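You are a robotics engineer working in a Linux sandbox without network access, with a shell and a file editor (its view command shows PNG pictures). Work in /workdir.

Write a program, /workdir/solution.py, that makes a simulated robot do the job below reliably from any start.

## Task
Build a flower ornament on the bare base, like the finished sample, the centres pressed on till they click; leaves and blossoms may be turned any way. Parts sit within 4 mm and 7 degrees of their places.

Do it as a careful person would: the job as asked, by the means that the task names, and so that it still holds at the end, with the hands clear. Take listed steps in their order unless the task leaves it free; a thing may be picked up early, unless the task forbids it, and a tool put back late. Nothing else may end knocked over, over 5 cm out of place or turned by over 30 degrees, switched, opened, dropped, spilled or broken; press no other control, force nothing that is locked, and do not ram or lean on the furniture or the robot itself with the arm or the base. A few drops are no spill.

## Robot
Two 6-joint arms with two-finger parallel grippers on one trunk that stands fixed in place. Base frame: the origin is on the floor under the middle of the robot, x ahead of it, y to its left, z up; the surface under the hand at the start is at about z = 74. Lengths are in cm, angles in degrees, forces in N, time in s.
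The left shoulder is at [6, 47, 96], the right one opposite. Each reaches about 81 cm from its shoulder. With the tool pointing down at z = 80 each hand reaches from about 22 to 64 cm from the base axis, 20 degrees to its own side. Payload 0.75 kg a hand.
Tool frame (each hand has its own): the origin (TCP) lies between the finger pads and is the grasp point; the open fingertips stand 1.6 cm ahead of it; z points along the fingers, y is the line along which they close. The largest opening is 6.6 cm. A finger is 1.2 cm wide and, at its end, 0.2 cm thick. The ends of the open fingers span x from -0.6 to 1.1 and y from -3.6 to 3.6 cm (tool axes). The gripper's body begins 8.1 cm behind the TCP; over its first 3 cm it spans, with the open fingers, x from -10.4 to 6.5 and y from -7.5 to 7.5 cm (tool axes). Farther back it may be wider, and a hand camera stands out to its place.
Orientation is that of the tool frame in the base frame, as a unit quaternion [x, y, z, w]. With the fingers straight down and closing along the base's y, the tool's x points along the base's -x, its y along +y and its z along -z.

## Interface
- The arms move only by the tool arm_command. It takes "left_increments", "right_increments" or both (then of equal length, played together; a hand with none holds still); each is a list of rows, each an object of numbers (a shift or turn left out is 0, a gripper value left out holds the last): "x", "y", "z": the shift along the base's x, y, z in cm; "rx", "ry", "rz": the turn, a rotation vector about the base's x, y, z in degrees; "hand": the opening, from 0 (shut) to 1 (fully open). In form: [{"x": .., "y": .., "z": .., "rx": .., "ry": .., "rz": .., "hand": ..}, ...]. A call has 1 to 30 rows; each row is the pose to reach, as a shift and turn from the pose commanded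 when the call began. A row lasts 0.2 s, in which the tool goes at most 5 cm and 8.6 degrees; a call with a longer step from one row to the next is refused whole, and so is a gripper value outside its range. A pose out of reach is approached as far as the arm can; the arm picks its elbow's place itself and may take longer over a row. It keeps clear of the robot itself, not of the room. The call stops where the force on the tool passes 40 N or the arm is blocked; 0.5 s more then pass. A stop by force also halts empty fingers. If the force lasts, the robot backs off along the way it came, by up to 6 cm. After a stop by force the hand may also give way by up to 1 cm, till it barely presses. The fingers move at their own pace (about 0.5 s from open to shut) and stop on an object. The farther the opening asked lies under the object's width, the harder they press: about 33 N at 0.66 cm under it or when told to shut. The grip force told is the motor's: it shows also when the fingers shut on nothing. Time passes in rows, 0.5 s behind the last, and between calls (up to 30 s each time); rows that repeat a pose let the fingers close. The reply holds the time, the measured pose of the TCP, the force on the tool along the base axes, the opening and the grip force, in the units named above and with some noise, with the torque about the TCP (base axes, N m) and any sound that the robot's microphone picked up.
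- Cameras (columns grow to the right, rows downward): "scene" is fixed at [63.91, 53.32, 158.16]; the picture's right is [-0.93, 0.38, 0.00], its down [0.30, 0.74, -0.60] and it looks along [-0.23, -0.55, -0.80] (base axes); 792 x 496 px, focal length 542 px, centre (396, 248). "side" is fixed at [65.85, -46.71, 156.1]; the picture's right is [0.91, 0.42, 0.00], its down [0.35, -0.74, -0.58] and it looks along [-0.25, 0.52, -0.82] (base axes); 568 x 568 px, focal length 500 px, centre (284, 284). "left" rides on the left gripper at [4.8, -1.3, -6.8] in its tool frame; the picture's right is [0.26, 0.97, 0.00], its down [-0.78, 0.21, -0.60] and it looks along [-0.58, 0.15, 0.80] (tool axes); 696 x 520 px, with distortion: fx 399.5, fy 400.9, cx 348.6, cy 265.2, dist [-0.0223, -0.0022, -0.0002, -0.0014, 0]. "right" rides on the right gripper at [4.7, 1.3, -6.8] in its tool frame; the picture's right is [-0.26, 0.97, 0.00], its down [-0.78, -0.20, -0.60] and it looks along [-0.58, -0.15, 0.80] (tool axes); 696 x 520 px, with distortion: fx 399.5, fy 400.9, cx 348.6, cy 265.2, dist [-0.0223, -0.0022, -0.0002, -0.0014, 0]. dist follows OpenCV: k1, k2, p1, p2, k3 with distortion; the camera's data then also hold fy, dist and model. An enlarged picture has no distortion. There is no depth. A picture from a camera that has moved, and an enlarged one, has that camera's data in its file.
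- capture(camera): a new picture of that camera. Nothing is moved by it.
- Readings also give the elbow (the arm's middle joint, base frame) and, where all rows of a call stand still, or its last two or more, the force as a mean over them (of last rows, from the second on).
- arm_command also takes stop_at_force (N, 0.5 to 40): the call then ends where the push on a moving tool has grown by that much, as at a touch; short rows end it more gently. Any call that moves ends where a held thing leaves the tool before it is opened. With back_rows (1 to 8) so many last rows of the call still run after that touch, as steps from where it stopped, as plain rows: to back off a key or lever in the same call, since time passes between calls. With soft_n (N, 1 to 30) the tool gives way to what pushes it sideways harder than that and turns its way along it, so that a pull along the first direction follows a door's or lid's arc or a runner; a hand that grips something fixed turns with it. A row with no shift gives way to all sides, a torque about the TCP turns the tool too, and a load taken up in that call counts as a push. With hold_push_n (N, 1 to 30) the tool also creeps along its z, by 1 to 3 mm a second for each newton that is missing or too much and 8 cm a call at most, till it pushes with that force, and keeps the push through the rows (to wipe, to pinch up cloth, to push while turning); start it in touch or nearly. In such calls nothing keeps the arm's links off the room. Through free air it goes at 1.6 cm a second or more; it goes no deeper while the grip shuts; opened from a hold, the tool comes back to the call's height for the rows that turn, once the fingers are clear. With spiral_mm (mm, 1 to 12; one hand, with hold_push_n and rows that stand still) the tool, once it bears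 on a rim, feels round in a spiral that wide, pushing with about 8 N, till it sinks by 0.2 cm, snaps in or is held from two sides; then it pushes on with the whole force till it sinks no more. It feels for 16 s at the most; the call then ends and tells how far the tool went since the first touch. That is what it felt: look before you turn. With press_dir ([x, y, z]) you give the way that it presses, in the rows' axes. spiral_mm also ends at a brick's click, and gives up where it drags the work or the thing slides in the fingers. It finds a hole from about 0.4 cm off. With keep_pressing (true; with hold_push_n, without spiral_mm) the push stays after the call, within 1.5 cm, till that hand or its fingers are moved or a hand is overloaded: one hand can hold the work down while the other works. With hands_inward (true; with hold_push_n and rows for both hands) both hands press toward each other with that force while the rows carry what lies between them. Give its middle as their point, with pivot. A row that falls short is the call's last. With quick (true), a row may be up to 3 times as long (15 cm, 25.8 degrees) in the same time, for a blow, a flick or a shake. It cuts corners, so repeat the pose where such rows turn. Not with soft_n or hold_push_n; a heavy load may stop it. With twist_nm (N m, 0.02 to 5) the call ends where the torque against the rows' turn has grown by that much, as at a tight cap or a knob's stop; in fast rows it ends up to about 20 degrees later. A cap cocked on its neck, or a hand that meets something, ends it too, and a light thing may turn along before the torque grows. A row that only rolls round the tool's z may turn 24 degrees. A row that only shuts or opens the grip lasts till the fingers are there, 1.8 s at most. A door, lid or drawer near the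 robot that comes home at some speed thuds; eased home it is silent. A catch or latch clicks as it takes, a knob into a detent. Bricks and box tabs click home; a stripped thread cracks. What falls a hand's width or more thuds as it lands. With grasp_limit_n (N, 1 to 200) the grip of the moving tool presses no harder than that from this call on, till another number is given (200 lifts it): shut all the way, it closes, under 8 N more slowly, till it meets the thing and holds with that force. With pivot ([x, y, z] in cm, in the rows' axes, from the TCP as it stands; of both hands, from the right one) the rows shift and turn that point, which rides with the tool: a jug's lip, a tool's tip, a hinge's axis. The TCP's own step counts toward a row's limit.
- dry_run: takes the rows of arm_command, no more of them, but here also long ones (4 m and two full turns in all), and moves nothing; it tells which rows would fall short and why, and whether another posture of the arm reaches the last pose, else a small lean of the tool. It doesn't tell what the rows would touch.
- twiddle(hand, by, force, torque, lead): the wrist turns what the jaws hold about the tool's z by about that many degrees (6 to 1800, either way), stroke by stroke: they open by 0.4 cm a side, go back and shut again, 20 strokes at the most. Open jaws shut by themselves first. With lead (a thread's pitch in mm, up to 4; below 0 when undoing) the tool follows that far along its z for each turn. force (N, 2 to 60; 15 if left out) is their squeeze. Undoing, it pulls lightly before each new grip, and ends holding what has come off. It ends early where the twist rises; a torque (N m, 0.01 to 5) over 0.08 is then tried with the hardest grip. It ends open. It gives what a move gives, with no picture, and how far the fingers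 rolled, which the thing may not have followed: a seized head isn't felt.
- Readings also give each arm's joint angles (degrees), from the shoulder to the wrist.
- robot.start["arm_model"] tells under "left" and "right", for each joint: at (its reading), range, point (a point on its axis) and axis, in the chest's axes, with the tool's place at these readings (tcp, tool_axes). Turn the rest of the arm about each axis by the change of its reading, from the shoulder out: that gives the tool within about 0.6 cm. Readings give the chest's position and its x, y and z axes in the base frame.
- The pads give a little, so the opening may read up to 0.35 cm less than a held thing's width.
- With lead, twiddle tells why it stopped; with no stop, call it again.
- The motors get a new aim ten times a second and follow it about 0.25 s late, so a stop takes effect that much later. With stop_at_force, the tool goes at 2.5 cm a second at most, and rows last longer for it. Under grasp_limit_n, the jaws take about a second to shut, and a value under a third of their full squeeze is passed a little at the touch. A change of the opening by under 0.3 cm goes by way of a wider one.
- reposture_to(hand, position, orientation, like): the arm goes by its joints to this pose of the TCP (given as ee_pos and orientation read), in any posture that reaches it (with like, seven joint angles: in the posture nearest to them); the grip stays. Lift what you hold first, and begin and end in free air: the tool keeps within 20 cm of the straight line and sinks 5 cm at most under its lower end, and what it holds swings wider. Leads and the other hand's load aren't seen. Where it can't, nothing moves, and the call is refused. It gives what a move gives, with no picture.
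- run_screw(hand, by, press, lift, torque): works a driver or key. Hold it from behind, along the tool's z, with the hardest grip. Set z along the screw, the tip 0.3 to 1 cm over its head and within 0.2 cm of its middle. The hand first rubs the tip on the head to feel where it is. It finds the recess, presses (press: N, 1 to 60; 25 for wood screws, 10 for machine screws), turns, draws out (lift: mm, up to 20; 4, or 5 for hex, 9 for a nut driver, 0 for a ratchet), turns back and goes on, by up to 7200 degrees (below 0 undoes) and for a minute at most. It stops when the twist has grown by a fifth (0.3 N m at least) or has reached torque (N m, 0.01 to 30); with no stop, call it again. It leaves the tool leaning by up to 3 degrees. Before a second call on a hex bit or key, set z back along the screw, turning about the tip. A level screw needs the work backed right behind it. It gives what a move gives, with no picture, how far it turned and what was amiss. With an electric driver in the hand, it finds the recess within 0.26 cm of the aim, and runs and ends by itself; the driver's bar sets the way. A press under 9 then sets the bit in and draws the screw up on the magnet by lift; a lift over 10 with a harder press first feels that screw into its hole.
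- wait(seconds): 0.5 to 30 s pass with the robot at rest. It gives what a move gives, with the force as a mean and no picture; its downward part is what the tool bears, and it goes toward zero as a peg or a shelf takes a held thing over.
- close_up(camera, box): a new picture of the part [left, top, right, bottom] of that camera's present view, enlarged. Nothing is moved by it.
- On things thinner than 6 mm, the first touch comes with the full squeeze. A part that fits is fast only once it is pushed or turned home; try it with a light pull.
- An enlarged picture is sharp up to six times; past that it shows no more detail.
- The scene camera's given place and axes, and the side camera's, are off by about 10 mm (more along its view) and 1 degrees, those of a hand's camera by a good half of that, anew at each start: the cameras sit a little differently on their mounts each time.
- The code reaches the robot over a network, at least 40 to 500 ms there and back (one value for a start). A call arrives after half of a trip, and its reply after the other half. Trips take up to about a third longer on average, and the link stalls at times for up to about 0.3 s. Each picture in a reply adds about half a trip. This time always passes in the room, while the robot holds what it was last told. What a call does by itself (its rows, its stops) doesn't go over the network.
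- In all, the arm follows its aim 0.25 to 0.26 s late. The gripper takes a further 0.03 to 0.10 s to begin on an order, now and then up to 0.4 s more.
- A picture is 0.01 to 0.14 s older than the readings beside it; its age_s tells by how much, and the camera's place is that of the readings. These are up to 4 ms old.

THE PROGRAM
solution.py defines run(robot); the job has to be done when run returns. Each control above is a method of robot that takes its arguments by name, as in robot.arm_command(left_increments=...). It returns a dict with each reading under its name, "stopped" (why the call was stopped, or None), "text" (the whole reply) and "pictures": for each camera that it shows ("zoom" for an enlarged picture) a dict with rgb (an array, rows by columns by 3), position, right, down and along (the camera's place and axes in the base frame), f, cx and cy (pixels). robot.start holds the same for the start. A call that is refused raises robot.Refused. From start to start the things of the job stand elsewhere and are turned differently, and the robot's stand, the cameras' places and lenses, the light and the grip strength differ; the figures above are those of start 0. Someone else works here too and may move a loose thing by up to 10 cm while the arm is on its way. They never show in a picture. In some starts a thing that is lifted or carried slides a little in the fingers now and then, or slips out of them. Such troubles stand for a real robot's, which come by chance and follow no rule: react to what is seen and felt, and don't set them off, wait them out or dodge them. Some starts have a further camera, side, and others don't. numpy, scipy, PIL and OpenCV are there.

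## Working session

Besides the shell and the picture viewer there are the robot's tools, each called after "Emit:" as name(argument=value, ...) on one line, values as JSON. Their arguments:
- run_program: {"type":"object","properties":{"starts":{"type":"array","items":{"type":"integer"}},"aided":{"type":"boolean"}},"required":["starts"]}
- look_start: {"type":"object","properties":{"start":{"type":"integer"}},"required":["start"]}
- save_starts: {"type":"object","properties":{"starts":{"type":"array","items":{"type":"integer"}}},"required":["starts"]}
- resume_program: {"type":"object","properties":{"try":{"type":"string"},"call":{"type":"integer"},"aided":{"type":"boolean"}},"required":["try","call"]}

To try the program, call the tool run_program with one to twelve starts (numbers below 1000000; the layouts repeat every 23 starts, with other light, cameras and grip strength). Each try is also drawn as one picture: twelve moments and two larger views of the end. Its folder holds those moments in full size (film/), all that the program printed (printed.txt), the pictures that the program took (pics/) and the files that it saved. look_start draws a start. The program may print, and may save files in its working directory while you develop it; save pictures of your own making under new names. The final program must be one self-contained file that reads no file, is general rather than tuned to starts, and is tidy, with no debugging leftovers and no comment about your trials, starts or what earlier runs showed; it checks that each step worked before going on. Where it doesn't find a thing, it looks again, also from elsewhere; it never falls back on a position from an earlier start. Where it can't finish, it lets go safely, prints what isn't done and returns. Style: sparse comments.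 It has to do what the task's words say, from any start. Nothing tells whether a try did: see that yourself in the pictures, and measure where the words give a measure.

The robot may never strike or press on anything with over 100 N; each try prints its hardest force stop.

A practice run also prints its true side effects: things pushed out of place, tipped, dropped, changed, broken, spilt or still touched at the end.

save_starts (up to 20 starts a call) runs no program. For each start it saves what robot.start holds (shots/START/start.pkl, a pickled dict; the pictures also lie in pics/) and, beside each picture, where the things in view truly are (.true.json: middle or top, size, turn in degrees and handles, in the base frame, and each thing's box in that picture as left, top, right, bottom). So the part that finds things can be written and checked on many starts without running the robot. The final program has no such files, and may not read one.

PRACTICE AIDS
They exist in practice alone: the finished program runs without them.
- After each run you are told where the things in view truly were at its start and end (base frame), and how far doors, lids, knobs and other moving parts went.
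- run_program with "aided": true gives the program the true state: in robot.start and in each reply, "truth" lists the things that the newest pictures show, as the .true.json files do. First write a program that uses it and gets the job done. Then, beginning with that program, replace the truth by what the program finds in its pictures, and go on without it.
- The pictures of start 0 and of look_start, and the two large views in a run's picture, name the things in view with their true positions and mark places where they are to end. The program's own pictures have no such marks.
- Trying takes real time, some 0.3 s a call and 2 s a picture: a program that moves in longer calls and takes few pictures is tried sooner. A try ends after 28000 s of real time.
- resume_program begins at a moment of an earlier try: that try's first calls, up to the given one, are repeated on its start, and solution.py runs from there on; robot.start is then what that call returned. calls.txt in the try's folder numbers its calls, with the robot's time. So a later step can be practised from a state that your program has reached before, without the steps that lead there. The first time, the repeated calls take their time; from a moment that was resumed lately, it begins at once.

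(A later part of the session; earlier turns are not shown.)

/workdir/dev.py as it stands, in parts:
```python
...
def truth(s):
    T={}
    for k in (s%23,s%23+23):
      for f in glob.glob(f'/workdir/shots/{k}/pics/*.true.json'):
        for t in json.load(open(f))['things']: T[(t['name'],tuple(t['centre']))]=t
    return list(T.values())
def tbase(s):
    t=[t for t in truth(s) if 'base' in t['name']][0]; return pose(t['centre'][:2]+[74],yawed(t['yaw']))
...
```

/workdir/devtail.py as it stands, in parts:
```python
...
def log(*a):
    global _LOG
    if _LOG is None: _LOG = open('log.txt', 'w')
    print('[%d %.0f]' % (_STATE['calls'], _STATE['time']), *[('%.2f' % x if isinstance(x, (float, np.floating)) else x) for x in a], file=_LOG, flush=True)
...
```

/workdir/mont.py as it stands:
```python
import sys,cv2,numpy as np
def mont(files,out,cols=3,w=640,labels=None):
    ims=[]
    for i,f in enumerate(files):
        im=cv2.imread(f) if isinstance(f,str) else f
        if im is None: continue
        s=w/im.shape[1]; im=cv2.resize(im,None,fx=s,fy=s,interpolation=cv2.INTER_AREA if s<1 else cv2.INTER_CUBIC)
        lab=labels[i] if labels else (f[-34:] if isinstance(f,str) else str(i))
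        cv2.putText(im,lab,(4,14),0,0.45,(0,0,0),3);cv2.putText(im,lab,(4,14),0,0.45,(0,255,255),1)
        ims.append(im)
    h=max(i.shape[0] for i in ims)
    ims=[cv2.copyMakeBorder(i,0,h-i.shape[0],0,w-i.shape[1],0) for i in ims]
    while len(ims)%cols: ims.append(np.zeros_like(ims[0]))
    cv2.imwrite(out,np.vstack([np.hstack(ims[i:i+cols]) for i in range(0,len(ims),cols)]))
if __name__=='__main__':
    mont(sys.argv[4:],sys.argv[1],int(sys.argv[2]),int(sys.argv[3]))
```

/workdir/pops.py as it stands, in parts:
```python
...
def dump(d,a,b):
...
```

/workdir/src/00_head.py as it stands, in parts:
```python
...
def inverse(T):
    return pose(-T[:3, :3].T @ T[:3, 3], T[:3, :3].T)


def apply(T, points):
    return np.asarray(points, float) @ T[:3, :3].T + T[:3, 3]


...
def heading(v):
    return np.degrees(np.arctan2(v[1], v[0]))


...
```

Emit:
run_program(starts=[46,63,68,53,47,49,51,52,54,56,59,64])

```text
start 46: the program ran to its end; ended at 1017 s after 612 calls; force stops 0; side effects: none; picture: runs/028_start46/film.png
truly, at the start (base frame, cm): bare clay base middle [51.3, -0.5, 76.2], turned -90.0 degrees; short stem middle [35.4, 20.7, 80.7], turned -100.0 degrees; clay leaf pair middle [64.7, 17.5, 74.5], turned 99.0 degrees; pink clay blossom middle [46.0, 29.6, 74.5], turned 67.0 degrees; tallest stem middle [46.0, 18.9, 82.7], turned -100.0 degrees; clay leaf pair middle [39.9, 6.6, 74.5], turned 2.0 degrees; blue clay blossom middle [38.6, -0.5, 74.5], turned -58.0 degrees; shortest stem middle [40.7, 19.8, 79.7], turned -100.0 degrees; clay leaf pair middle [54.1, -22.3, 74.5], turned 11.0 degrees; white clay blossom middle [39.4, -16.5, 74.5], turned 169.0 degrees; tall stem middle [51.3, 17.9, 81.7], turned -100.0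 degrees; clay leaf pair middle [62.6, 10.1, 74.5], turned 6.0 degrees; purple clay blossom middle [28.2, -21.2, 74.5], turned -94.0 degrees; red heart bead middle [64.3, -22.2, 74.6], turned -102.0 degrees; orange heart bead middle [29.3, 4.9, 74.6], turned -147.0 degrees; flower centre middle [27.9, 15.7, 74.7], turned 5.0 degrees
truly, at the end (base frame, cm): bare clay base middle [51.2, -0.5, 76.2], turned -90.0 degrees; short stem middle [53.6, 10.0, 80.8], turned 19.0 degrees; clay leaf pair middle [53.9, 2.9, 86.2], turned 118.0 degrees; pink clay blossom middle [53.4, 10.1, 85.2], turned 149.0 degrees; tallest stem middle [53.9, 2.9, 82.8], turned -12.0 degrees; clay leaf pair middle [53.6, 9.9, 82.2], turned -36.0 degrees; blue clay blossom middle [53.9, 2.7, 89.2], turned -116.0 degrees; shortest stem middle [53.5, -4.0, 79.8], turned 145.0 degrees; clay leaf pair middle [53.9, -11.0, 84.2], turned 19.0 degrees; white clay blossom middle [53.5, -3.9, 83.2], turned 79.0 degrees; tall stem middle [53.9, -11.0, 81.8], turned -32.0 degrees; clay leaf pair middle [53.5, -4.0, 80.2], turned -136.0 degrees; purple clay blossom middle [54.0, -11.0, 87.2], turned 10.0 degrees; red heart bead middle [48.9, 6.5, 77.8], turned -90.0 degrees; orange heart bead middle [48.8, -7.5, 77.8], turned -90.0 degrees; flower centre middle [53.9, -11.0, 88.5], turned -65.0 degrees
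Trying again: the green leaf is not where it was taken to be.
Trying again: the green leaf did not come to rest between the fingers.
Trying again: the right arm was stopped: stopped in row 9 (right hand): the held thing left the tool; the commanded pose is now the measured one.
The ornament is finished.

start 63: the program ran to its end; ended at 1041 s after 599 calls; force stops 0; side effects: none; picture: runs/028_start63/film.png
truly, at the start (base frame, cm): bare clay base middle [50.6, -1.1, 76.2], turned -90.0 degrees; short stem middle [34.7, 17.7, 80.7], turned -87.0 degrees; clay leaf pair middle [32.4, -0.2, 74.5], turned -109.0 degrees; pink clay blossom middle [25.4, 11.4, 74.5], turned -110.0 degrees; tallest stem middle [45.5, 18.3, 82.7], turned -87.0 degrees; clay leaf pair middle [65.5, 20.7, 74.5], turned 54.0 degrees; blue clay blossom middle [25.5, 0.2, 74.5], turned -83.0 degrees; shortest stem middle [40.1, 18.0, 79.7], turned -87.0 degrees; clay leaf pair middle [37.8, -19.8, 74.5], turned 63.0 degrees; white clay blossom middle [63.4, -13.5, 74.5], turned -73.0 degrees; tall stem middle [50.9, 18.6, 81.7], turned -87.0 degrees; clay leaf pair middle [39.3, 3.2, 74.5], turned 127.0 degrees; purple clay blossom middle [45.1, -20.2, 74.5], turned 78.0 degrees; red heart bead middle [52.6, -28.3, 74.6], turned 95.0 degrees; orange heart bead middle [61.0, 7.0, 74.6], turned -15.0 degrees; flower centre middle [23.7, 18.5, 74.7], turned 106.0 degrees
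truly, at the end (base frame, cm): bare clay base middle [50.5, -1.2, 76.2], turned -90.0 degrees; short stem middle [52.9, 9.3, 80.8], turned 107.0 degrees; clay leaf pair middle [52.9, 9.3, 82.2], turned -55.0 degrees; pink clay blossom middle [53.0, 9.4, 85.2], turned 33.0 degrees; tallest stem middle [53.3, 2.3, 82.8], turned 145.0 degrees; clay leaf pair middle [53.3, 2.4, 86.2], turned 43.0 degrees; blue clay blossom middle [53.4, 2.4, 89.2], turned 28.0 degrees; shortest stem middle [52.8, -4.7, 79.8], turned 132.0 degrees; clay leaf pair middle [52.9, -4.6, 80.2], turned -140.0 degrees; white clay blossom middle [52.8, -4.9, 83.2], turned -102.0 degrees; tall stem middle [53.2, -11.6, 81.8], turned -11.0 degrees; clay leaf pair middle [53.2, -11.6, 84.2], turned 13.0 degrees; purple clay blossom middle [53.3, -11.7, 87.2], turned -13.0 degrees; red heart bead middle [48.1, 5.8, 77.8], turned -90.0 degrees; orange heart bead middle [48.1, -8.1, 77.8], turned -90.0 degrees; flower centre middle [53.2, -11.6, 88.5], turned 86.0 degrees
Trying again: the right arm was stopped: stopped in row 6 (right hand): the held thing left the tool; the commanded pose is now the measured one.
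The ornament is finished.

start 68: the program ran to its end; ended at 1223 s after 618 calls; force stops 0; side effects: none; picture: runs/028_start68/film.png
truly, at the start (base frame, cm): bare clay base middle [51.3, -10.5, 76.2], turned -90.0 degrees; short stem middle [28.1, 9.6, 80.7], turned -84.0 degrees; clay leaf pair middle [34.2, -27.0, 74.5], turned 10.0 degrees; pink clay blossom middle [30.1, -0.2, 74.5], turned -100.0 degrees; tallest stem middle [38.9, 10.7, 82.7], turned -84.0 degrees; clay leaf pair middle [34.5, -11.4, 74.5], turned 29.0 degrees; blue clay blossom middle [30.5, -19.6, 74.5], turned -21.0 degrees; shortest stem middle [33.5, 10.2, 79.7], turned -84.0 degrees; clay leaf pair middle [64.3, -11.7, 74.5], turned -26.0 degrees; white clay blossom middle [60.8, -34.2, 74.5], turned -162.0 degrees; tall stem middle [44.3, 11.3, 81.7], turned -84.0 degrees; clay leaf pair middle [37.1, -35.3, 74.5], turned 159.0 degrees; purple clay blossom middle [49.6, -31.1, 74.5], turned 29.0 degrees; red heart bead middle [67.0, -21.6, 74.6], turned 28.0 degrees; orange heart bead middle [40.2, -20.3, 74.6], turned 15.0 degrees; flower centre middle [64.3, -4.7, 74.7], turned -38.0 degrees
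truly, at the end (base frame, cm): bare clay base middle [51.3, -10.5, 76.2], turned -90.0 degrees; short stem middle [53.6, 0.0, 80.8], turned 146.0 degrees; clay leaf pair middle [54.0, -21.0, 84.2], turned 174.0 degrees; pink clay blossom middle [53.5, -0.1, 85.2], turned -153.0 degrees; tallest stem middle [54.0, -7.0, 82.8], turned -126.0 degrees; clay leaf pair middle [53.6, -14.0, 80.2], turned -179.0 degrees; blue clay blossom middle [53.9, -6.8, 89.2], turned 112.0 degrees; shortest stem middle [53.5, -14.0, 79.8], turned -169.0 degrees; clay leaf pair middle [54.0, -7.0, 86.2], turned 33.0 degrees; white clay blossom middle [53.4, -14.0, 83.2], turned 177.0 degrees; tall stem middle [54.0, -21.0, 81.8], turned -59.0 degrees; clay leaf pair middle [53.6, 0.0, 82.2], turned 43.0 degrees; purple clay blossom middle [53.9, -21.1, 87.2], turned -125.0 degrees; red heart bead middle [48.9, -3.5, 77.8], turned -90.0 degrees; orange heart bead middle [48.8, -17.5, 77.8], turned -90.0 degrees; flower centre middle [53.5, -14.0, 84.5], turned -26.0 degrees
Trying again: the yellow centre lies otherwise than planned.
The ornament is finished.

start 53: the program ran to its end; ended at 1473 s after 638 calls; force stops 0; side effects: none; picture: runs/028_start53/film.png
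truly, at the start (base frame, cm): bare clay base middle [52.6, -12.4, 76.2], turned -89.0 degrees; short stem middle [34.9, 10.2, 80.7], turned -93.0 degrees; clay leaf pair middle [63.0, -6.0, 74.5], turned 114.0 degrees; pink clay blossom middle [41.3, -0.1, 74.5], turned -30.0 degrees; tallest stem middle [45.7, 9.7, 82.7], turned -93.0 degrees; clay leaf pair middle [32.0, -6.5, 74.5], turned -140.0 degrees; blue clay blossom middle [31.0, -28.1, 74.5], turned -83.0 degrees; shortest stem middle [40.3, 10.0, 79.7], turned -93.0 degrees; clay leaf pair middle [45.6, 17.2, 74.5], turned 71.0 degrees; white clay blossom middle [67.9, -20.5, 74.5], turned 136.0 degrees; tall stem middle [51.1, 9.4, 81.7], turned -93.0 degrees; clay leaf pair middle [40.6, -12.2, 74.5], turned 108.0 degrees; purple clay blossom middle [41.6, -24.3, 74.5], turned 170.0 degrees; red heart bead middle [45.1, -37.2, 74.6], turned 60.0 degrees; orange heart bead middle [32.9, -18.5, 74.6], turned -73.0 degrees; flower centre middle [63.7, 11.1, 74.7], turned 10.0 degrees
truly, at the end (base frame, cm): bare clay base middle [52.6, -12.4, 76.2], turned -88.0 degrees; short stem middle [54.6, -1.9, 80.8], turned -109.0 degrees; clay leaf pair middle [55.0, -15.8, 80.2], turned 178.0 degrees; pink clay blossom middle [54.7, -2.0, 85.2], turned -63.0 degrees; tallest stem middle [55.2, -8.9, 82.8], turned -130.0 degrees; clay leaf pair middle [55.6, -22.8, 84.2], turned 145.0 degrees; blue clay blossom middle [55.3, -8.8, 89.2], turned 21.0 degrees; shortest stem middle [55.0, -15.8, 79.8], turned -124.0 degrees; clay leaf pair middle [55.2, -8.8, 86.2], turned 41.0 degrees; white clay blossom middle [55.1, -15.7, 83.2], turned 61.0 degrees; tall stem middle [55.5, -22.8, 81.8], turned -67.0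 degrees; clay leaf pair middle [54.6, -1.8, 82.2], turned -138.0 degrees; purple clay blossom middle [55.7, -22.8, 87.2], turned -9.0 degrees; red heart bead middle [50.0, -5.5, 77.8], turned -88.0 degrees; orange heart bead middle [50.3, -19.5, 77.8], turned -87.0 degrees; flower centre middle [54.6, -1.9, 86.5], turned 13.0 degrees
Trying again: the right arm was stopped: stopped in row 7 (right hand): the held thing left the tool; the commanded pose is now the measured one.
The ornament is finished.

start 47: the program ran to its end; ended at 997 s after 543 calls; force stops 0; side effects: none; picture: runs/028_start47/film.png
truly, at the start (base frame, cm): bare clay base middle [51.9, 6.6, 76.2], turned -94.0 degrees; short stem middle [33.1, 31.5, 80.7], turned -88.0 degrees; clay leaf pair middle [40.1, 21.8, 74.5], turned 15.0 degrees; pink clay blossom middle [30.3, 20.4, 74.5], turned -94.0 degrees; tallest stem middle [43.9, 31.8, 82.7], turned -88.0 degrees; clay leaf pair middle [37.8, 14.3, 74.5], turned -116.0 degrees; blue clay blossom middle [25.6, 6.0, 74.5], turned -76.0 degrees; shortest stem middle [38.5, 31.7, 79.7], turned -88.0 degrees; clay leaf pair middle [33.4, -7.8, 74.5], turned -112.0 degrees; white clay blossom middle [59.5, -16.1, 74.5], turned 72.0 degrees; tall stem middle [49.3, 32.0, 81.7], turned -88.0 degrees; clay leaf pair middle [64.3, 9.7, 74.5], turned -168.0 degrees; purple clay blossom middle [44.9, -17.9, 74.5], turned 169.0 degrees; red heart bead middle [27.4, -5.0, 74.6], turned -4.0 degrees; orange heart bead middle [35.6, 4.3, 74.6], turned -26.0 degrees; flower centre middle [37.4, 39.2, 74.7], turned 164.0 degrees
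truly, at the end (base frame, cm): bare clay base middle [51.9, 6.6, 76.2], turned -94.0 degrees; short stem middle [54.8, 16.9, 80.8], turned 113.0 degrees; clay leaf pair middle [54.8, 9.9, 86.2], turned 144.0 degrees; pink clay blossom middle [54.7, 17.0, 85.2], turned 113.0 degrees; tallest stem middle [54.8, 9.9, 82.8], turned 44.0 degrees; clay leaf pair middle [54.0, 2.9, 80.2], turned 138.0 degrees; blue clay blossom middle [54.7, 10.0, 89.2], turned 109.0 degrees; shortest stem middle [54.0, 2.9, 79.8], turned 137.0 degrees; clay leaf pair middle [53.9, -4.1, 84.2], turned 28.0 degrees; white clay blossom middle [54.1, 3.1, 83.2], turned 46.0 degrees; tall stem middle [54.0, -4.0, 81.8], turned 137.0 degrees; clay leaf pair middle [54.8, 16.9, 82.2], turned 112.0 degrees; purple clay blossom middle [54.0, -4.2, 87.2], turned -76.0 degrees; red heart bead middle [49.9, 13.7, 77.8], turned -94.0 degrees; orange heart bead middle [49.1, -0.2, 77.8], turned -93.0 degrees; flower centre middle [54.8, 16.9, 86.5], turned -152.0 degrees
The ornament is finished.

start 49: the program ran to its end; ended at 995 s after 566 calls; force stops 0; side effects: none; picture: runs/028_start49/film.png
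truly, at the start (base frame, cm): bare clay base middle [56.2, -5.1, 76.2], turned -114.0 degrees; short stem middle [30.8, 13.9, 80.7], turned -91.0 degrees; clay leaf pair middle [34.9, 22.0, 74.5], turned 63.0 degrees; pink clay blossom middle [25.7, 22.8, 74.5], turned 70.0 degrees; tallest stem middle [41.6, 13.7, 82.7], turned -91.0 degrees; clay leaf pair middle [27.0, -15.1, 74.5], turned -21.0 degrees; blue clay blossom middle [23.0, 0.1, 74.5], turned 16.0 degrees; shortest stem middle [36.2, 13.8, 79.7], turned -91.0 degrees; clay leaf pair middle [32.4, -4.0, 74.5], turned 108.0 degrees; white clay blossom middle [68.3, -25.9, 74.5], turned -27.0 degrees; tall stem middle [47.0, 13.6, 81.7], turned -91.0 degrees; clay leaf pair middle [32.6, -23.2, 74.5], turned -40.0 degrees; purple clay blossom middle [54.9, -27.4, 74.5], turned 164.0 degrees; red heart bead middle [44.3, -25.9, 74.6], turned -82.0 degrees; orange heart bead middle [40.3, -9.3, 74.6], turned 73.0 degrees; flower centre middle [19.7, 10.0, 74.7], turned -83.0 degrees
truly, at the end (base frame, cm): bare clay base middle [56.2, -5.1, 76.2], turned -114.0 degrees; short stem middle [62.5, 3.6, 80.8], turned 157.0 degrees; clay leaf pair middle [62.5, 3.5, 82.2], turned 138.0 degrees; pink clay blossom middle [62.4, 3.5, 85.2], turned 176.0 degrees; tallest stem middle [60.0, -3.0, 82.8], turned -107.0 degrees; clay leaf pair middle [56.9, -9.3, 80.2], turned -147.0 degrees; blue clay blossom middle [60.0, -3.2, 89.2], turned -106.0 degrees; shortest stem middle [56.9, -9.3, 79.8], turned -147.0 degrees; clay leaf pair middle [54.4, -15.8, 84.2], turned 18.0 degrees; white clay blossom middle [57.0, -9.3, 83.2], turned -19.0 degrees; tall stem middle [54.4, -15.8, 81.8], turned -147.0 degrees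; clay leaf pair middle [60.1, -3.0, 86.2], turned -135.0 degrees; purple clay blossom middle [54.4, -15.7, 87.2], turned 113.0 degrees; red heart bead middle [56.8, 2.3, 77.8], turned -114.0 degrees; orange heart bead middle [51.1, -10.5, 77.8], turned -114.0 degrees; flower centre middle [60.0, -3.0, 90.5], turned 63.0 degrees
The ornament is finished.

start 51: the program ran to its end; ended at 1363 s after 610 calls; force stops 0; side effects: none; picture: runs/028_start51/film.png
truly, at the start (base frame, cm): bare clay base middle [50.8, -9.0, 76.2], turned -89.0 degrees; short stem middle [37.0, 12.3, 80.7], turned -87.0 degrees; clay leaf pair middle [65.9, 10.8, 74.5], turned -86.0 degrees; pink clay blossom middle [30.7, 0.3, 74.5], turned -101.0 degrees; tallest stem middle [47.8, 12.9, 82.7], turned -87.0 degrees; clay leaf pair middle [39.2, 4.1, 74.5], turned -144.0 degrees; blue clay blossom middle [30.8, -12.2, 74.5], turned -38.0 degrees; shortest stem middle [42.4, 12.6, 79.7], turned -87.0 degrees; clay leaf pair middle [39.7, -15.9, 74.5], turned 26.0 degrees; white clay blossom middle [59.6, -30.7, 74.5], turned 111.0 degrees; tall stem middle [53.2, 13.2, 81.7], turned -87.0 degrees; clay leaf pair middle [40.2, -30.8, 74.5], turned -86.0 degrees; purple clay blossom middle [33.2, -24.6, 74.5], turned 129.0 degrees; red heart bead middle [50.6, -32.1, 74.6], turned -163.0 degrees; orange heart bead middle [63.6, -5.5, 74.6], turned -82.0 degrees; flower centre middle [60.1, 15.9, 74.7], turned -117.0 degrees
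truly, at the end (base frame, cm): bare clay base middle [50.8, -9.0, 76.2], turned -89.0 degrees; short stem middle [52.8, 1.5, 80.8], turned -81.0 degrees; clay leaf pair middle [53.4, -5.5, 86.2], turned -60.0 degrees; pink clay blossom middle [53.0, 1.5, 85.2], turned -6.0 degrees; tallest stem middle [53.4, -5.5, 82.8], turned -12.0 degrees; clay leaf pair middle [53.1, -12.4, 80.2], turned 180.0 degrees; blue clay blossom middle [53.5, -5.3, 89.2], turned 78.0 degrees; shortest stem middle [53.1, -12.4, 79.8], turned 156.0 degrees; clay leaf pair middle [53.7, -19.4, 84.2], turned -33.0 degrees; white clay blossom middle [53.1, -12.2, 83.2], turned 109.0 degrees; tall stem middle [53.7, -19.4, 81.8], turned -30.0 degrees; clay leaf pair middle [52.8, 1.6, 82.2], turned 44.0 degrees; purple clay blossom middle [53.6, -19.6, 87.2], turned -150.0 degrees; red heart bead middle [48.2, -2.1, 77.8], turned -89.0 degrees; orange heart bead middle [48.5, -16.1, 77.8], turned -88.0 degrees; flower centre middle [53.4, -5.4, 90.5], turned -80.0 degrees
Trying again: the green leaf did not come to rest between the fingers.
Trying again: the green leaf lies otherwise than planned.
Trying again: the right arm was stopped: stopped in row 8 (right hand): the held thing left the tool; the commanded pose is now the measured one.
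The ornament is finished.

start 52: the program ran to its end; ended at 1120 s after 568 calls; force stops 0; side effects: none; picture: runs/028_start52/film.png
truly, at the start (base frame, cm): bare clay base middle [46.4, -5.8, 76.2], turned -91.0 degrees; short stem middle [42.9, 14.1, 80.7], turned -91.0 degrees; clay leaf pair middle [46.8, 20.4, 74.5], turned 160.0 degrees; pink clay blossom middle [33.9, -1.1, 74.5], turned -76.0 degrees; tallest stem middle [53.7, 14.0, 82.7], turned -91.0 degrees; clay leaf pair middle [31.6, 16.0, 74.5], turned -166.0 degrees; blue clay blossom middle [37.7, -27.8, 74.5], turned 18.0 degrees; shortest stem middle [48.3, 14.0, 79.7], turned -91.0 degrees; clay leaf pair middle [23.5, 4.7, 74.5], turned 105.0 degrees; white clay blossom middle [58.6, -14.6, 74.5], turned 26.0 degrees; tall stem middle [59.1, 13.9, 81.7], turned -91.0 degrees; clay leaf pair middle [33.4, -16.0, 74.5], turned -147.0 degrees; purple clay blossom middle [50.9, -24.7, 74.5], turned 94.0 degrees; red heart bead middle [58.8, -26.1, 74.6], turned -7.0 degrees; orange heart bead middle [57.3, -5.5, 74.6], turned 145.0 degrees; flower centre middle [18.9, 1.4, 74.7], turned 0.0 degrees
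truly, at the end (base frame, cm): bare clay base middle [46.3, -5.8, 76.2], turned -92.0 degrees; short stem middle [48.9, 4.7, 80.8], turned 117.0 degrees; clay leaf pair middle [49.1, -2.4, 86.2], turned 151.0 degrees; pink clay blossom middle [48.8, 4.5, 85.2], turned -118.0 degrees; tallest stem middle [49.1, -2.4, 82.8], turned -119.0 degrees; clay leaf pair middle [48.9, 4.7, 82.2], turned -46.0 degrees; blue clay blossom middle [48.9, -2.3, 89.2], turned 154.0 degrees; shortest stem middle [48.5, -9.4, 79.8], turned -58.0 degrees; clay leaf pair middle [48.7, -16.3, 84.2], turned -3.0 degrees; white clay blossom middle [48.5, -9.5, 83.2], turned -68.0 degrees; tall stem middle [48.7, -16.3, 81.8], turned -53.0 degrees; clay leaf pair middle [48.4, -9.3, 80.2], turned 17.0 degrees; purple clay blossom middle [48.8, -16.5, 87.2], turned -27.0 degrees; red heart bead middle [44.1, 1.3, 77.8], turned -91.0 degrees; orange heart bead middle [43.6, -12.7, 77.8], turned -92.0 degrees; flower centre middle [49.1, -2.4, 90.5], turned -150.0 degrees
The ornament is finished.

start 54: the program ran to its end; ended at 1090 s after 580 calls; force stops 0; side effects: none; picture: runs/028_start54/film.png
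truly, at the start (base frame, cm): bare clay base middle [46.3, -5.5, 76.2], turned -90.0 degrees; short stem middle [30.8, 12.7, 80.7], turned -88.0 degrees; clay leaf pair middle [35.0, 0.5, 74.5], turned 166.0 degrees; pink clay blossom middle [22.0, 9.2, 74.5], turned -116.0 degrees; tallest stem middle [41.6, 13.1, 82.7], turned -88.0 degrees; clay leaf pair middle [21.0, -15.1, 74.5], turned -154.0 degrees; blue clay blossom middle [26.0, 0.2, 74.5], turned -85.0 degrees; shortest stem middle [36.2, 12.9, 79.7], turned -88.0 degrees; clay leaf pair middle [49.1, -25.1, 74.5], turned 102.0 degrees; white clay blossom middle [68.8, -20.1, 74.5], turned -62.0 degrees; tall stem middle [47.0, 13.3, 81.7], turned -88.0 degrees; clay leaf pair middle [59.6, 12.1, 74.5], turned 128.0 degrees; purple clay blossom middle [57.7, -2.1, 74.5], turned -92.0 degrees; red heart bead middle [60.4, -22.7, 74.6], turned 116.0 degrees; orange heart bead middle [32.6, -11.3, 74.6], turned -72.0 degrees; flower centre middle [30.0, 23.4, 74.7], turned -49.0 degrees
truly, at the end (base frame, cm): bare clay base middle [46.2, -5.5, 76.2], turned -91.0 degrees; short stem middle [48.6, 5.0, 80.8], turned -122.0 degrees; clay leaf pair middle [48.8, -16.1, 84.2], turned 144.0 degrees; pink clay blossom middle [48.8, 5.0, 85.2], turned -10.0 degrees; tallest stem middle [48.9, -2.1, 82.8], turned 10.0 degrees; clay leaf pair middle [48.9, -2.1, 86.2], turned 50.0 degrees; blue clay blossom middle [48.8, -2.0, 89.2], turned 154.0 degrees; shortest stem middle [48.5, -9.0, 79.8], turned 154.0 degrees; clay leaf pair middle [48.5, -9.0, 80.2], turned -5.0 degrees; white clay blossom middle [48.6, -9.1, 83.2], turned -50.0 degrees; tall stem middle [48.8, -16.1, 81.8], turned -24.0 degrees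; clay leaf pair middle [48.6, 5.0, 82.2], turned 170.0 degrees; purple clay blossom middle [48.9, -15.9, 87.2], turned 36.0 degrees; red heart bead middle [43.8, 1.5, 77.8], turned -90.0 degrees; orange heart bead middle [43.7, -12.5, 77.8], turned -90.0 degrees; flower centre middle [48.5, -9.0, 84.5], turned 80.0 degrees
Trying again: the yellow centre is not where it was taken to be.
The ornament is finished.

start 56: the program ran to its end; ended at 908 s after 527 calls; force stops 0; side effects: none; picture: runs/028_start56/film.png
truly, at the start (base frame, cm): bare clay base middle [47.6, 5.0, 76.2], turned -90.0 degrees; short stem middle [29.7, 24.2, 80.7], turned -90.0 degrees; clay leaf pair middle [62.3, 20.9, 74.5], turned 152.0 degrees; pink clay blossom middle [21.9, 10.6, 74.5], turned -164.0 degrees; tallest stem middle [40.5, 24.2, 82.7], turned -90.0 degrees; clay leaf pair middle [32.5, 9.2, 74.5], turned -62.0 degrees; blue clay blossom middle [34.8, -2.6, 74.5], turned 167.0 degrees; shortest stem middle [35.1, 24.2, 79.7], turned -90.0 degrees; clay leaf pair middle [61.3, 5.7, 74.5], turned -86.0 degrees; white clay blossom middle [59.8, -10.8, 74.5], turned -115.0 degrees; tall stem middle [45.9, 24.2, 81.7], turned -90.0 degrees; clay leaf pair middle [25.9, -9.3, 74.5], turned 41.0 degrees; purple clay blossom middle [46.6, -15.6, 74.5], turned -32.0 degrees; red heart bead middle [28.3, -19.2, 74.6], turned 172.0 degrees; orange heart bead middle [38.3, -22.4, 74.6], turned 71.0 degrees; flower centre middle [62.3, 32.6, 74.7], turned 11.0 degrees
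truly, at the end (base frame, cm): bare clay base middle [47.6, 5.0, 76.2], turned -90.0 degrees; short stem middle [49.9, 15.6, 80.8], turned 34.0 degrees; clay leaf pair middle [50.0, 1.6, 80.2], turned 125.0 degrees; pink clay blossom middle [50.0, 15.5, 85.2], turned -27.0 degrees; tallest stem middle [50.3, 8.6, 82.8], turned 115.0 degrees; clay leaf pair middle [50.3, 8.5, 86.2], turned 125.0 degrees; blue clay blossom middle [50.1, 8.6, 89.2], turned 158.0 degrees; shortest stem middle [50.0, 1.6, 79.8], turned 125.0 degrees; clay leaf pair middle [49.8, 15.6, 82.2], turned -43.0 degrees; white clay blossom middle [49.8, 1.5, 83.2], turned -151.0 degrees; tall stem middle [50.4, -5.4, 81.8], turned -6.0 degrees; clay leaf pair middle [50.4, -5.4, 84.2], turned -163.0 degrees; purple clay blossom middle [50.2, -5.4, 87.2], turned -173.0 degrees; red heart bead middle [45.2, 12.0, 77.8], turned -90.0 degrees; orange heart bead middle [45.2, -2.0, 77.8], turned -90.0 degrees; flower centre middle [50.0, 1.6, 84.5], turned -50.0 degrees
The ornament is finished.

start 59: the program ran to its end; ended at 989 s after 603 calls; force stops 0; side effects: none; picture: runs/028_start59/film.png
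truly, at the start (base frame, cm): bare clay base middle [51.2, -11.0, 76.2], turned -89.0 degrees; short stem middle [32.7, 8.5, 80.7], turned -90.0 degrees; clay leaf pair middle [34.8, 0.2, 74.5], turned 0.0 degrees; pink clay blossom middle [30.5, -17.2, 74.5], turned -171.0 degrees; tallest stem middle [43.5, 8.6, 82.7], turned -90.0 degrees; clay leaf pair middle [62.3, 8.5, 74.5], turned 161.0 degrees; blue clay blossom middle [30.2, -7.8, 74.5], turned -64.0 degrees; shortest stem middle [38.1, 8.5, 79.7], turned -90.0 degrees; clay leaf pair middle [39.6, -12.1, 74.5], turned 3.0 degrees; white clay blossom middle [62.2, -28.4, 74.5], turned 163.0 degrees; tall stem middle [48.9, 8.6, 81.7], turned -90.0 degrees; clay leaf pair middle [35.6, -32.5, 74.5], turned 173.0 degrees; purple clay blossom middle [62.8, -16.6, 74.5], turned -152.0 degrees; red heart bead middle [43.2, -33.1, 74.6], turned -171.0 degrees; orange heart bead middle [40.9, -21.0, 74.6], turned 162.0 degrees; flower centre middle [58.9, 14.1, 74.7], turned -135.0 degrees
truly, at the end (base frame, cm): bare clay base middle [51.2, -11.0, 76.2], turned -89.0 degrees; short stem middle [53.3, -0.4, 80.8], turned -104.0 degrees; clay leaf pair middle [53.3, -0.4, 82.2], turned 44.0 degrees; pink clay blossom middle [53.2, -0.5, 85.2], turned -153.0 degrees; tallest stem middle [53.9, -7.4, 82.8], turned -121.0 degrees; clay leaf pair middle [53.9, -7.4, 86.2], turned -139.0 degrees; blue clay blossom middle [53.9, -7.3, 89.2], turned 75.0 degrees; shortest stem middle [53.6, -14.4, 79.8], turned -77.0 degrees; clay leaf pair middle [54.2, -21.4, 84.2], turned 161.0 degrees; white clay blossom middle [53.4, -14.4, 83.2], turned 177.0 degrees; tall stem middle [54.2, -21.4, 81.8], turned -62.0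 degrees; clay leaf pair middle [53.6, -14.4, 80.2], turned -1.0 degrees; purple clay blossom middle [54.1, -21.2, 87.2], turned 126.0 degrees; red heart bead middle [48.6, -4.0, 77.8], turned -89.0 degrees; orange heart bead middle [49.0, -18.0, 77.8], turned -89.0 degrees; flower centre middle [53.9, -7.4, 90.5], turned -98.0 degrees
The ornament is finished.

start 64: the program ran to its end; ended at 1013 s after 575 calls; force stops 0; side effects: none; picture: runs/028_start64/film.png
truly, at the start (base frame, cm): bare clay base middle [46.3, -5.5, 76.2], turned -90.0 degrees; short stem middle [31.5, 15.4, 80.7], turned -92.0 degrees; clay leaf pair middle [55.9, 15.5, 74.5], turned 156.0 degrees; pink clay blossom middle [29.4, 5.6, 74.5], turned -112.0 degrees; tallest stem middle [42.3, 15.0, 82.7], turned -92.0 degrees; clay leaf pair middle [56.8, 1.3, 74.5], turned -25.0 degrees; blue clay blossom middle [31.5, -4.6, 74.5], turned -57.0 degrees; shortest stem middle [36.9, 15.2, 79.7], turned -92.0 degrees; clay leaf pair middle [29.7, -29.0, 74.5], turned -102.0 degrees; white clay blossom middle [46.7, -28.2, 74.5], turned 19.0 degrees; tall stem middle [47.7, 14.8, 81.7], turned -92.0 degrees; clay leaf pair middle [22.6, -21.8, 74.5], turned -18.0 degrees; purple clay blossom middle [64.8, -15.9, 74.5], turned -148.0 degrees; red heart bead middle [60.5, -32.1, 74.6], turned -57.0 degrees; orange heart bead middle [32.6, -14.5, 74.6], turned -155.0 degrees; flower centre middle [38.1, 7.6, 74.7], turned -96.0 degrees
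truly, at the end (base frame, cm): bare clay base middle [46.3, -5.5, 76.2], turned -90.0 degrees; short stem middle [48.5, 5.0, 80.8], turned -114.0 degrees; clay leaf pair middle [49.0, -2.0, 86.2], turned 117.0 degrees; pink clay blossom middle [48.7, 5.0, 85.2], turned 0.0 degrees; tallest stem middle [48.9, -2.0, 82.8], turned -14.0 degrees; clay leaf pair middle [48.5, 5.0, 82.2], turned -44.0 degrees; blue clay blossom middle [49.1, -1.9, 89.2], turned 27.0 degrees; shortest stem middle [48.6, -9.0, 79.8], turned 141.0 degrees; clay leaf pair middle [48.6, -9.0, 80.2], turned 5.0 degrees; white clay blossom middle [48.5, -9.1, 83.2], turned -140.0 degrees; tall stem middle [49.0, -16.0, 81.8], turned 160.0 degrees; clay leaf pair middle [49.0, -15.9, 84.2], turned 145.0 degrees; purple clay blossom middle [48.8, -16.0, 87.2], turned -162.0 degrees; red heart bead middle [43.8, 1.5, 77.8], turned -90.0 degrees; orange heart bead middle [43.9, -12.5, 77.8], turned -90.0 degrees; flower centre middle [49.0, -16.0, 88.5], turned -103.0 degrees
Trying again: the right arm was stopped: stopped in row 8 (right hand): the held thing left the tool; the commanded pose is now the measured one.
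The ornament is finished.
```

```bash
cd /workdir; for d in runs/028_*; do echo "$d snaps $(grep -c 'snap' $d/log.txt) pops $(grep -c 'pop' $d/log.txt) thud $(grep -c thud $d/log.txt) stirs $(grep -c '  stir' $d/log.txt) push $(grep -c '  push' $d/log.txt) moves $(grep -c MOVE $d/log.txt) $(tail -1 $d/log.txt)"; done; grep -h "heard" runs/028_*/log.txt | sed 's/.*heard/heard/' | awk '{$NF=""; print}' | sort | uniq -c; cat t31.py; ls runs/028_start46 runs/028_start46/film
```

```text
runs/028_start46 snaps 4 pops 0 thud 0 stirs 2 push 0 moves 24 [612 1017] cpu 171.99
runs/028_start47 snaps 4 pops 0 thud 0 stirs 2 push 0 moves 19 [543 997] cpu 129.90
runs/028_start49 snaps 4 pops 0 thud 0 stirs 1 push 0 moves 20 [566 995] cpu 179.54
runs/028_start51 snaps 4 pops 0 thud 0 stirs 2 push 0 moves 25 [610 1363] cpu 168.32
runs/028_start52 snaps 4 pops 0 thud 0 stirs 3 push 0 moves 21 [568 1120] cpu 158.65
runs/028_start53 snaps 4 pops 0 thud 0 stirs 4 push 0 moves 26 [638 1473] cpu 211.27
runs/028_start54 snaps 4 pops 0 thud 0 stirs 2 push 0 moves 21 [580 1090] cpu 144.07
runs/028_start56 snaps 4 pops 0 thud 0 stirs 2 push 0 moves 19 [527 908] cpu 128.70
runs/028_start59 snaps 4 pops 0 thud 0 stirs 2 push 0 moves 21 [603 989] cpu 157.60
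runs/028_start63 snaps 4 pops 0 thud 0 stirs 3 push 0 moves 21 [599 1040] cpu 158.05
runs/028_start64 snaps 4 pops 0 thud 0 stirs 1 push 0 moves 20 [575 1013] cpu 163.81
runs/028_start68 snaps 4 pops 0 thud 0 stirs 6 push 0 moves 23 [618 1223] cpu 168.58
     48 heard: snap 
from dev import *
import re
rows=[]
for d in sorted(glob.glob('runs/02[1-57-9]_*')+glob.glob('runs/03*_*')):
    if not os.path.exists(d+'/log.txt') or not os.path.exists(d+'/rec.pkl'): continue
    L=open(d+'/log.txt').read().splitlines(); S,R=records(d)
    idx=[i for i,l in enumerate(L) if ' MOVE ' in l]+[len(L)]
    for a,b in zip(idx,idx[1:]):
        m=re.match(r'\[(\d+) (\d+)\] MOVE the (.*?) \[(.*?)\] (\S+) (\w+) \((.*)\) (\S+) to (.*)',L[a])
        if not m or m.group(9).startswith('[') and 'stem' not in m.group(3): continue
        dips=[l for l in L[a:b] if '  dip ' in l]
        if not dips: continue
        c=int(re.match(r'\[(\d+)',dips[0]).group(1)); q=R[c-1][2][m.group(6)+'_joint angles']
        tries=sum('dip -0.50' in l for l in dips)
        kind=m.group(3).split()[-1]
        rows.append((kind,float(m.group(8)),q[3]-11.3,q[1],abs(q[4]),q[5],tries,d[5:],float(m.group(5)),m.group(6)))
pickle.dump(rows,open('t31.pkl','wb'))
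for kind in ('stem','heart','leaf','blossom','centre'):
    r=[x for x in rows if x[0]==kind]; print(kind,len(r),'mean tries %.2f'%np.mean([x[6] for x in r]))
    for lo,hi in ((0,30),(30,40),(40,50),(50,65),(65,85),(85,170)):
        t=[x[6] for x in r if lo<=x[2]<hi]
        if t: print('   elbow',lo,hi,len(t),'%.2f'%np.mean(t),sorted(t)[-8:])
    for lo,hi in ((-10,20),(20,30),(30,40),(40,50),(50,90)):
        t=[x[6] for x in r if lo<=x[1]<hi]
        if t: print('   tilt',lo,hi,len(t),'%.2f'%np.mean(t),sorted(t)[-8:])
for x in rows:
    if x[6]>=4: print(x)
runs/028_start46:
calls.txt
dbg
film
film.png
log.txt
pics
printed.txt
rec.pkl
solution.py

runs/028_start46/film:
00_0s.png
01_37s.png
02_60s.png
03_115s.png
04_175s.png
05_252s.png
06_316s.png
07_446s.png
08_628s.png
09_820s.png
10_912s.png
11_1017s.png
```

View /workdir/runs/028_start68/film.png

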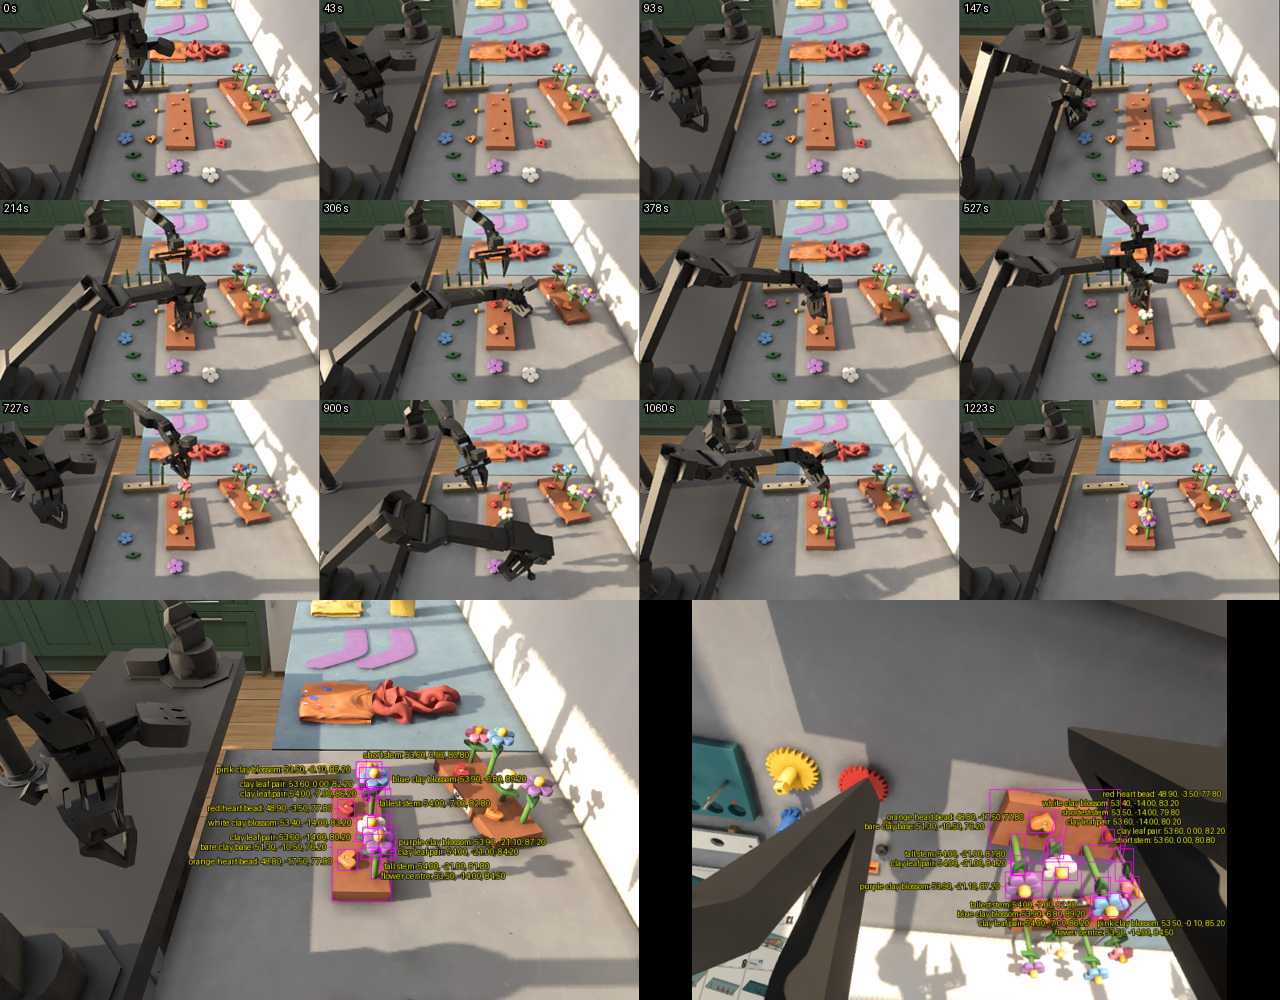

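```bash
cd /workdir && sed -i "s#glob.glob('runs/02\[1-57-9\]_\*')+glob.glob('runs/03\*_\*')#glob.glob(sys.argv[1])#" t31.py && python3 t31.py 'runs/028_*' | grep -vE "^   (tilt)" | head -40; cat > t39.py <<'E'
from dev import *
import re
# all centres per layout from the surveys, in the true frame
out={}
for d in sorted(glob.glob('runs/02[0-58]_*')):
    if not os.path.exists(d+'/log.txt'): continue
    s=int(d.split('start')[1]); L=open(d+'/log.txt').read().splitlines()
    P=[re.match(r'\[\d+ \d+\] part the (.*?) \[(.*?)\]',l) for l in L]; P=[(m.group(1),np.array(m.group(2).split(),float)) for m in P if m]
    C=[p for n,p in P if 'centre' in n]
    if len(C)!=4: continue
    T=truth(s); sh=[]
    for n,p in P:
        if 'heart' in n or 'blossom' in n:
            t=[t for t in T if t['name'].split()[0]==n.split()[0] and n.split()[1] in t['name'] and t['centre'][2]<76]
            if t: sh.append(np.array(t[0]['centre'][:2])-p)
    out[s%23]=[c+np.median(sh,0) for c in C]
pickle.dump(out,open('centres.pkl','wb')); print(sorted(out))
im=np.full((900,1100,3),255,np.uint8); px=lambda p:(int(550-p[1]*10),int(900-p[0]*10))
im2=im.copy()
col={'blossom':(200,0,200),'leaf':(0,160,0),'heart':(0,0,220),'centre':(0,180,220),'stem':(100,100,100)}
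rows=[]
for l in range(23):
    B=tbase(l); items=[(k,np.array(t['centre'][:2])) for t in truth(l) for k in col if k in t['name'] and k!='centre' and (t['centre'][2]<76 or k=='stem')]+[('centre',c) for c in out.get(l,[])]
    cv2.polylines(im,[np.array([px(p) for p in apply(B,[[-14,-5.3,0],[14,-5.3,0],[14,5.3,0],[-14,5.3,0]])])],True,(180,200,230))
    for k,p in items:
        cv2.circle(im,px(p),4,col[k],-1); q=p-B[:2,3]; cv2.circle(im2,px(q+[50,0]),4,col[k],-1)
        if k!='stem':
            loc=apply(inverse(B),np.r_[p,74]); rows.append((k,min(np.hypot(p[0]-6,p[1]-s) for s in (47,-47)),np.hypot(*np.maximum(np.abs(loc[:2])-[14,5.3],0)),min(np.hypot(*(p-p2)) for k2,p2 in items if p2 is not p),l,p))
    print(l,B[:2,3],round(heading(B[:3,0])),end=' | ')
for s in (47,-47): 
    for r in (60,70,75): cv2.circle(im,px((6,s)),r*10,(200,200,200))
cv2.imwrite('o.png',cv2.resize(np.hstack([im,im2]),None,fx=.75,fy=.75,interpolation=cv2.INTER_AREA))
print()
for k in list(col)[:4]:
    r=[x for x in rows if x[0]==k]; print(k,len(r),'far',np.sort([x[1] for x in r])[-8:],'near',np.sort([x[1] for x in r])[:4],'base gap',np.sort([x[2] for x in r])[:4],'part gap',np.sort([x[3] for x in r])[:4])
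E
python3 t39.py
```

```text
stem 49 mean tries 1.14
   elbow 0 30 3 1.00 [1, 1, 1]
   elbow 30 40 2 1.00 [1, 1]
   elbow 40 50 14 1.00 [1, 1, 1, 1, 1, 1, 1, 1]
   elbow 50 65 21 1.24 [1, 1, 1, 1, 1, 2, 2, 4]
   elbow 65 85 8 1.25 [1, 1, 1, 1, 1, 1, 2, 2]
   elbow 85 170 1 1.00 [1]
heart 24 mean tries 1.00
   elbow 0 30 1 1.00 [1]
   elbow 30 40 6 1.00 [1, 1, 1, 1, 1, 1]
   elbow 40 50 7 1.00 [1, 1, 1, 1, 1, 1, 1]
   elbow 50 65 4 1.00 [1, 1, 1, 1]
   elbow 65 85 5 1.00 [1, 1, 1, 1, 1]
   elbow 85 170 1 1.00 [1]
leaf 48 mean tries 1.12
   elbow 30 40 3 1.33 [1, 1, 2]
   elbow 40 50 14 1.07 [1, 1, 1, 1, 1, 1, 1, 2]
   elbow 50 65 25 1.12 [1, 1, 1, 1, 1, 2, 2, 2]
   elbow 65 85 5 1.20 [1, 1, 1, 1, 2]
   elbow 85 170 1 1.00 [1]
blossom 48 mean tries 1.06
   elbow 40 50 14 1.00 [1, 1, 1, 1, 1, 1, 1, 1]
   elbow 50 65 25 1.08 [1, 1, 1, 1, 1, 1, 2, 2]
   elbow 65 85 8 1.12 [1, 1, 1, 1, 1, 1, 1, 2]
   elbow 85 170 1 1.00 [1]
centre 48 mean tries 1.21
   elbow 0 30 1 1.00 [1]
   elbow 30 40 3 1.67 [1, 1, 3]
   elbow 40 50 17 1.24 [1, 1, 1, 1, 1, 1, 2, 4]
   elbow 50 65 18 1.17 [1, 1, 1, 1, 1, 1, 2, 3]
   elbow 65 85 8 1.12 [1, 1, 1, 1, 1, 1, 1, 2]
   elbow 85 170 1 1.00 [1]
('centre', 42.0, 42.3, 51.4, 1.5, 34.2, 4, '028_start63', -0.74, 'left')
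('stem', 55.0, 59.8, 44.1, 59.2, 76.7, 4, '028_start68', -0.69, 'right')
[0, 1, 2, 3, 4, 5, 6, 7, 8, 9, 10, 11, 12, 13, 14, 15, 16, 17, 18, 19, 20, 21, 22]
0 [51.3 -0.5] -90 | 1 [51.9  6.6] -94 | 2 [44.8 -6.3] -90 | 3 [56.2 -5.1] -114 | 4 [50.5 -0.2] -89 | 5 [50.8 -9. ] -89 | 6 [46.4 -5.8] -91 | 7 [ 52.6 -12.4] -89 | 8 [46.3 -5.5] -90 | 9 [48.5 -5.2] -91 | 10 [47.6  5. ] -90 | 11 [56.7 -6.4] -87 | 12 [45.5  4.2] 96 | 13 [ 51.2 -11. ] -89 | 14 [44.1  5.2] -90 | 15 [47.1  6.2] -92 | 16 [51.3 -0.5] -90 | 17 [50.6 -1.1] -90 | 18 [46.3 -5.5] -90 | 19 [ 50.7 -13. ] -92 | 20 [50.2  0.7] -87 | 21 [51.3 -0.5] -90 | 22 [ 51.3 -10.5] -90 | 
blossom 92 far [66.52 66.59 67.33 68.32 68.48 69.05 70.13 71.83] near [31.2  31.34 33.17 33.8 ] base gap [4.82 5.1  5.78 5.91] part gap [6.64 6.91 6.99 7.21]
leaf 92 far [69.01 69.02 69.21 69.45 69.99 70.21 71.56 72.14] near [29.76 30.18 32.96 33.23] base gap [4.8  5.2  5.21 5.21] part gap [4.64 4.72 5.   5.61]
heart 46 far [65.98 66.08 66.9  68.01 68.12 68.41 70.99 72.52] near [34.12 35.64 38.99 39.19] base gap [4.9  5.1  5.17 5.46] part gap [5.52 6.62 6.96 7.09]
centre 92 far [67.99 69.41 70.15 70.41 72.01 72.03 72.27 72.34] near [23.72 26.55 28.05 30.13] base gap [2.94 2.97 3.21 3.57] part gap [4.64 4.72 4.77 4.77]
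```

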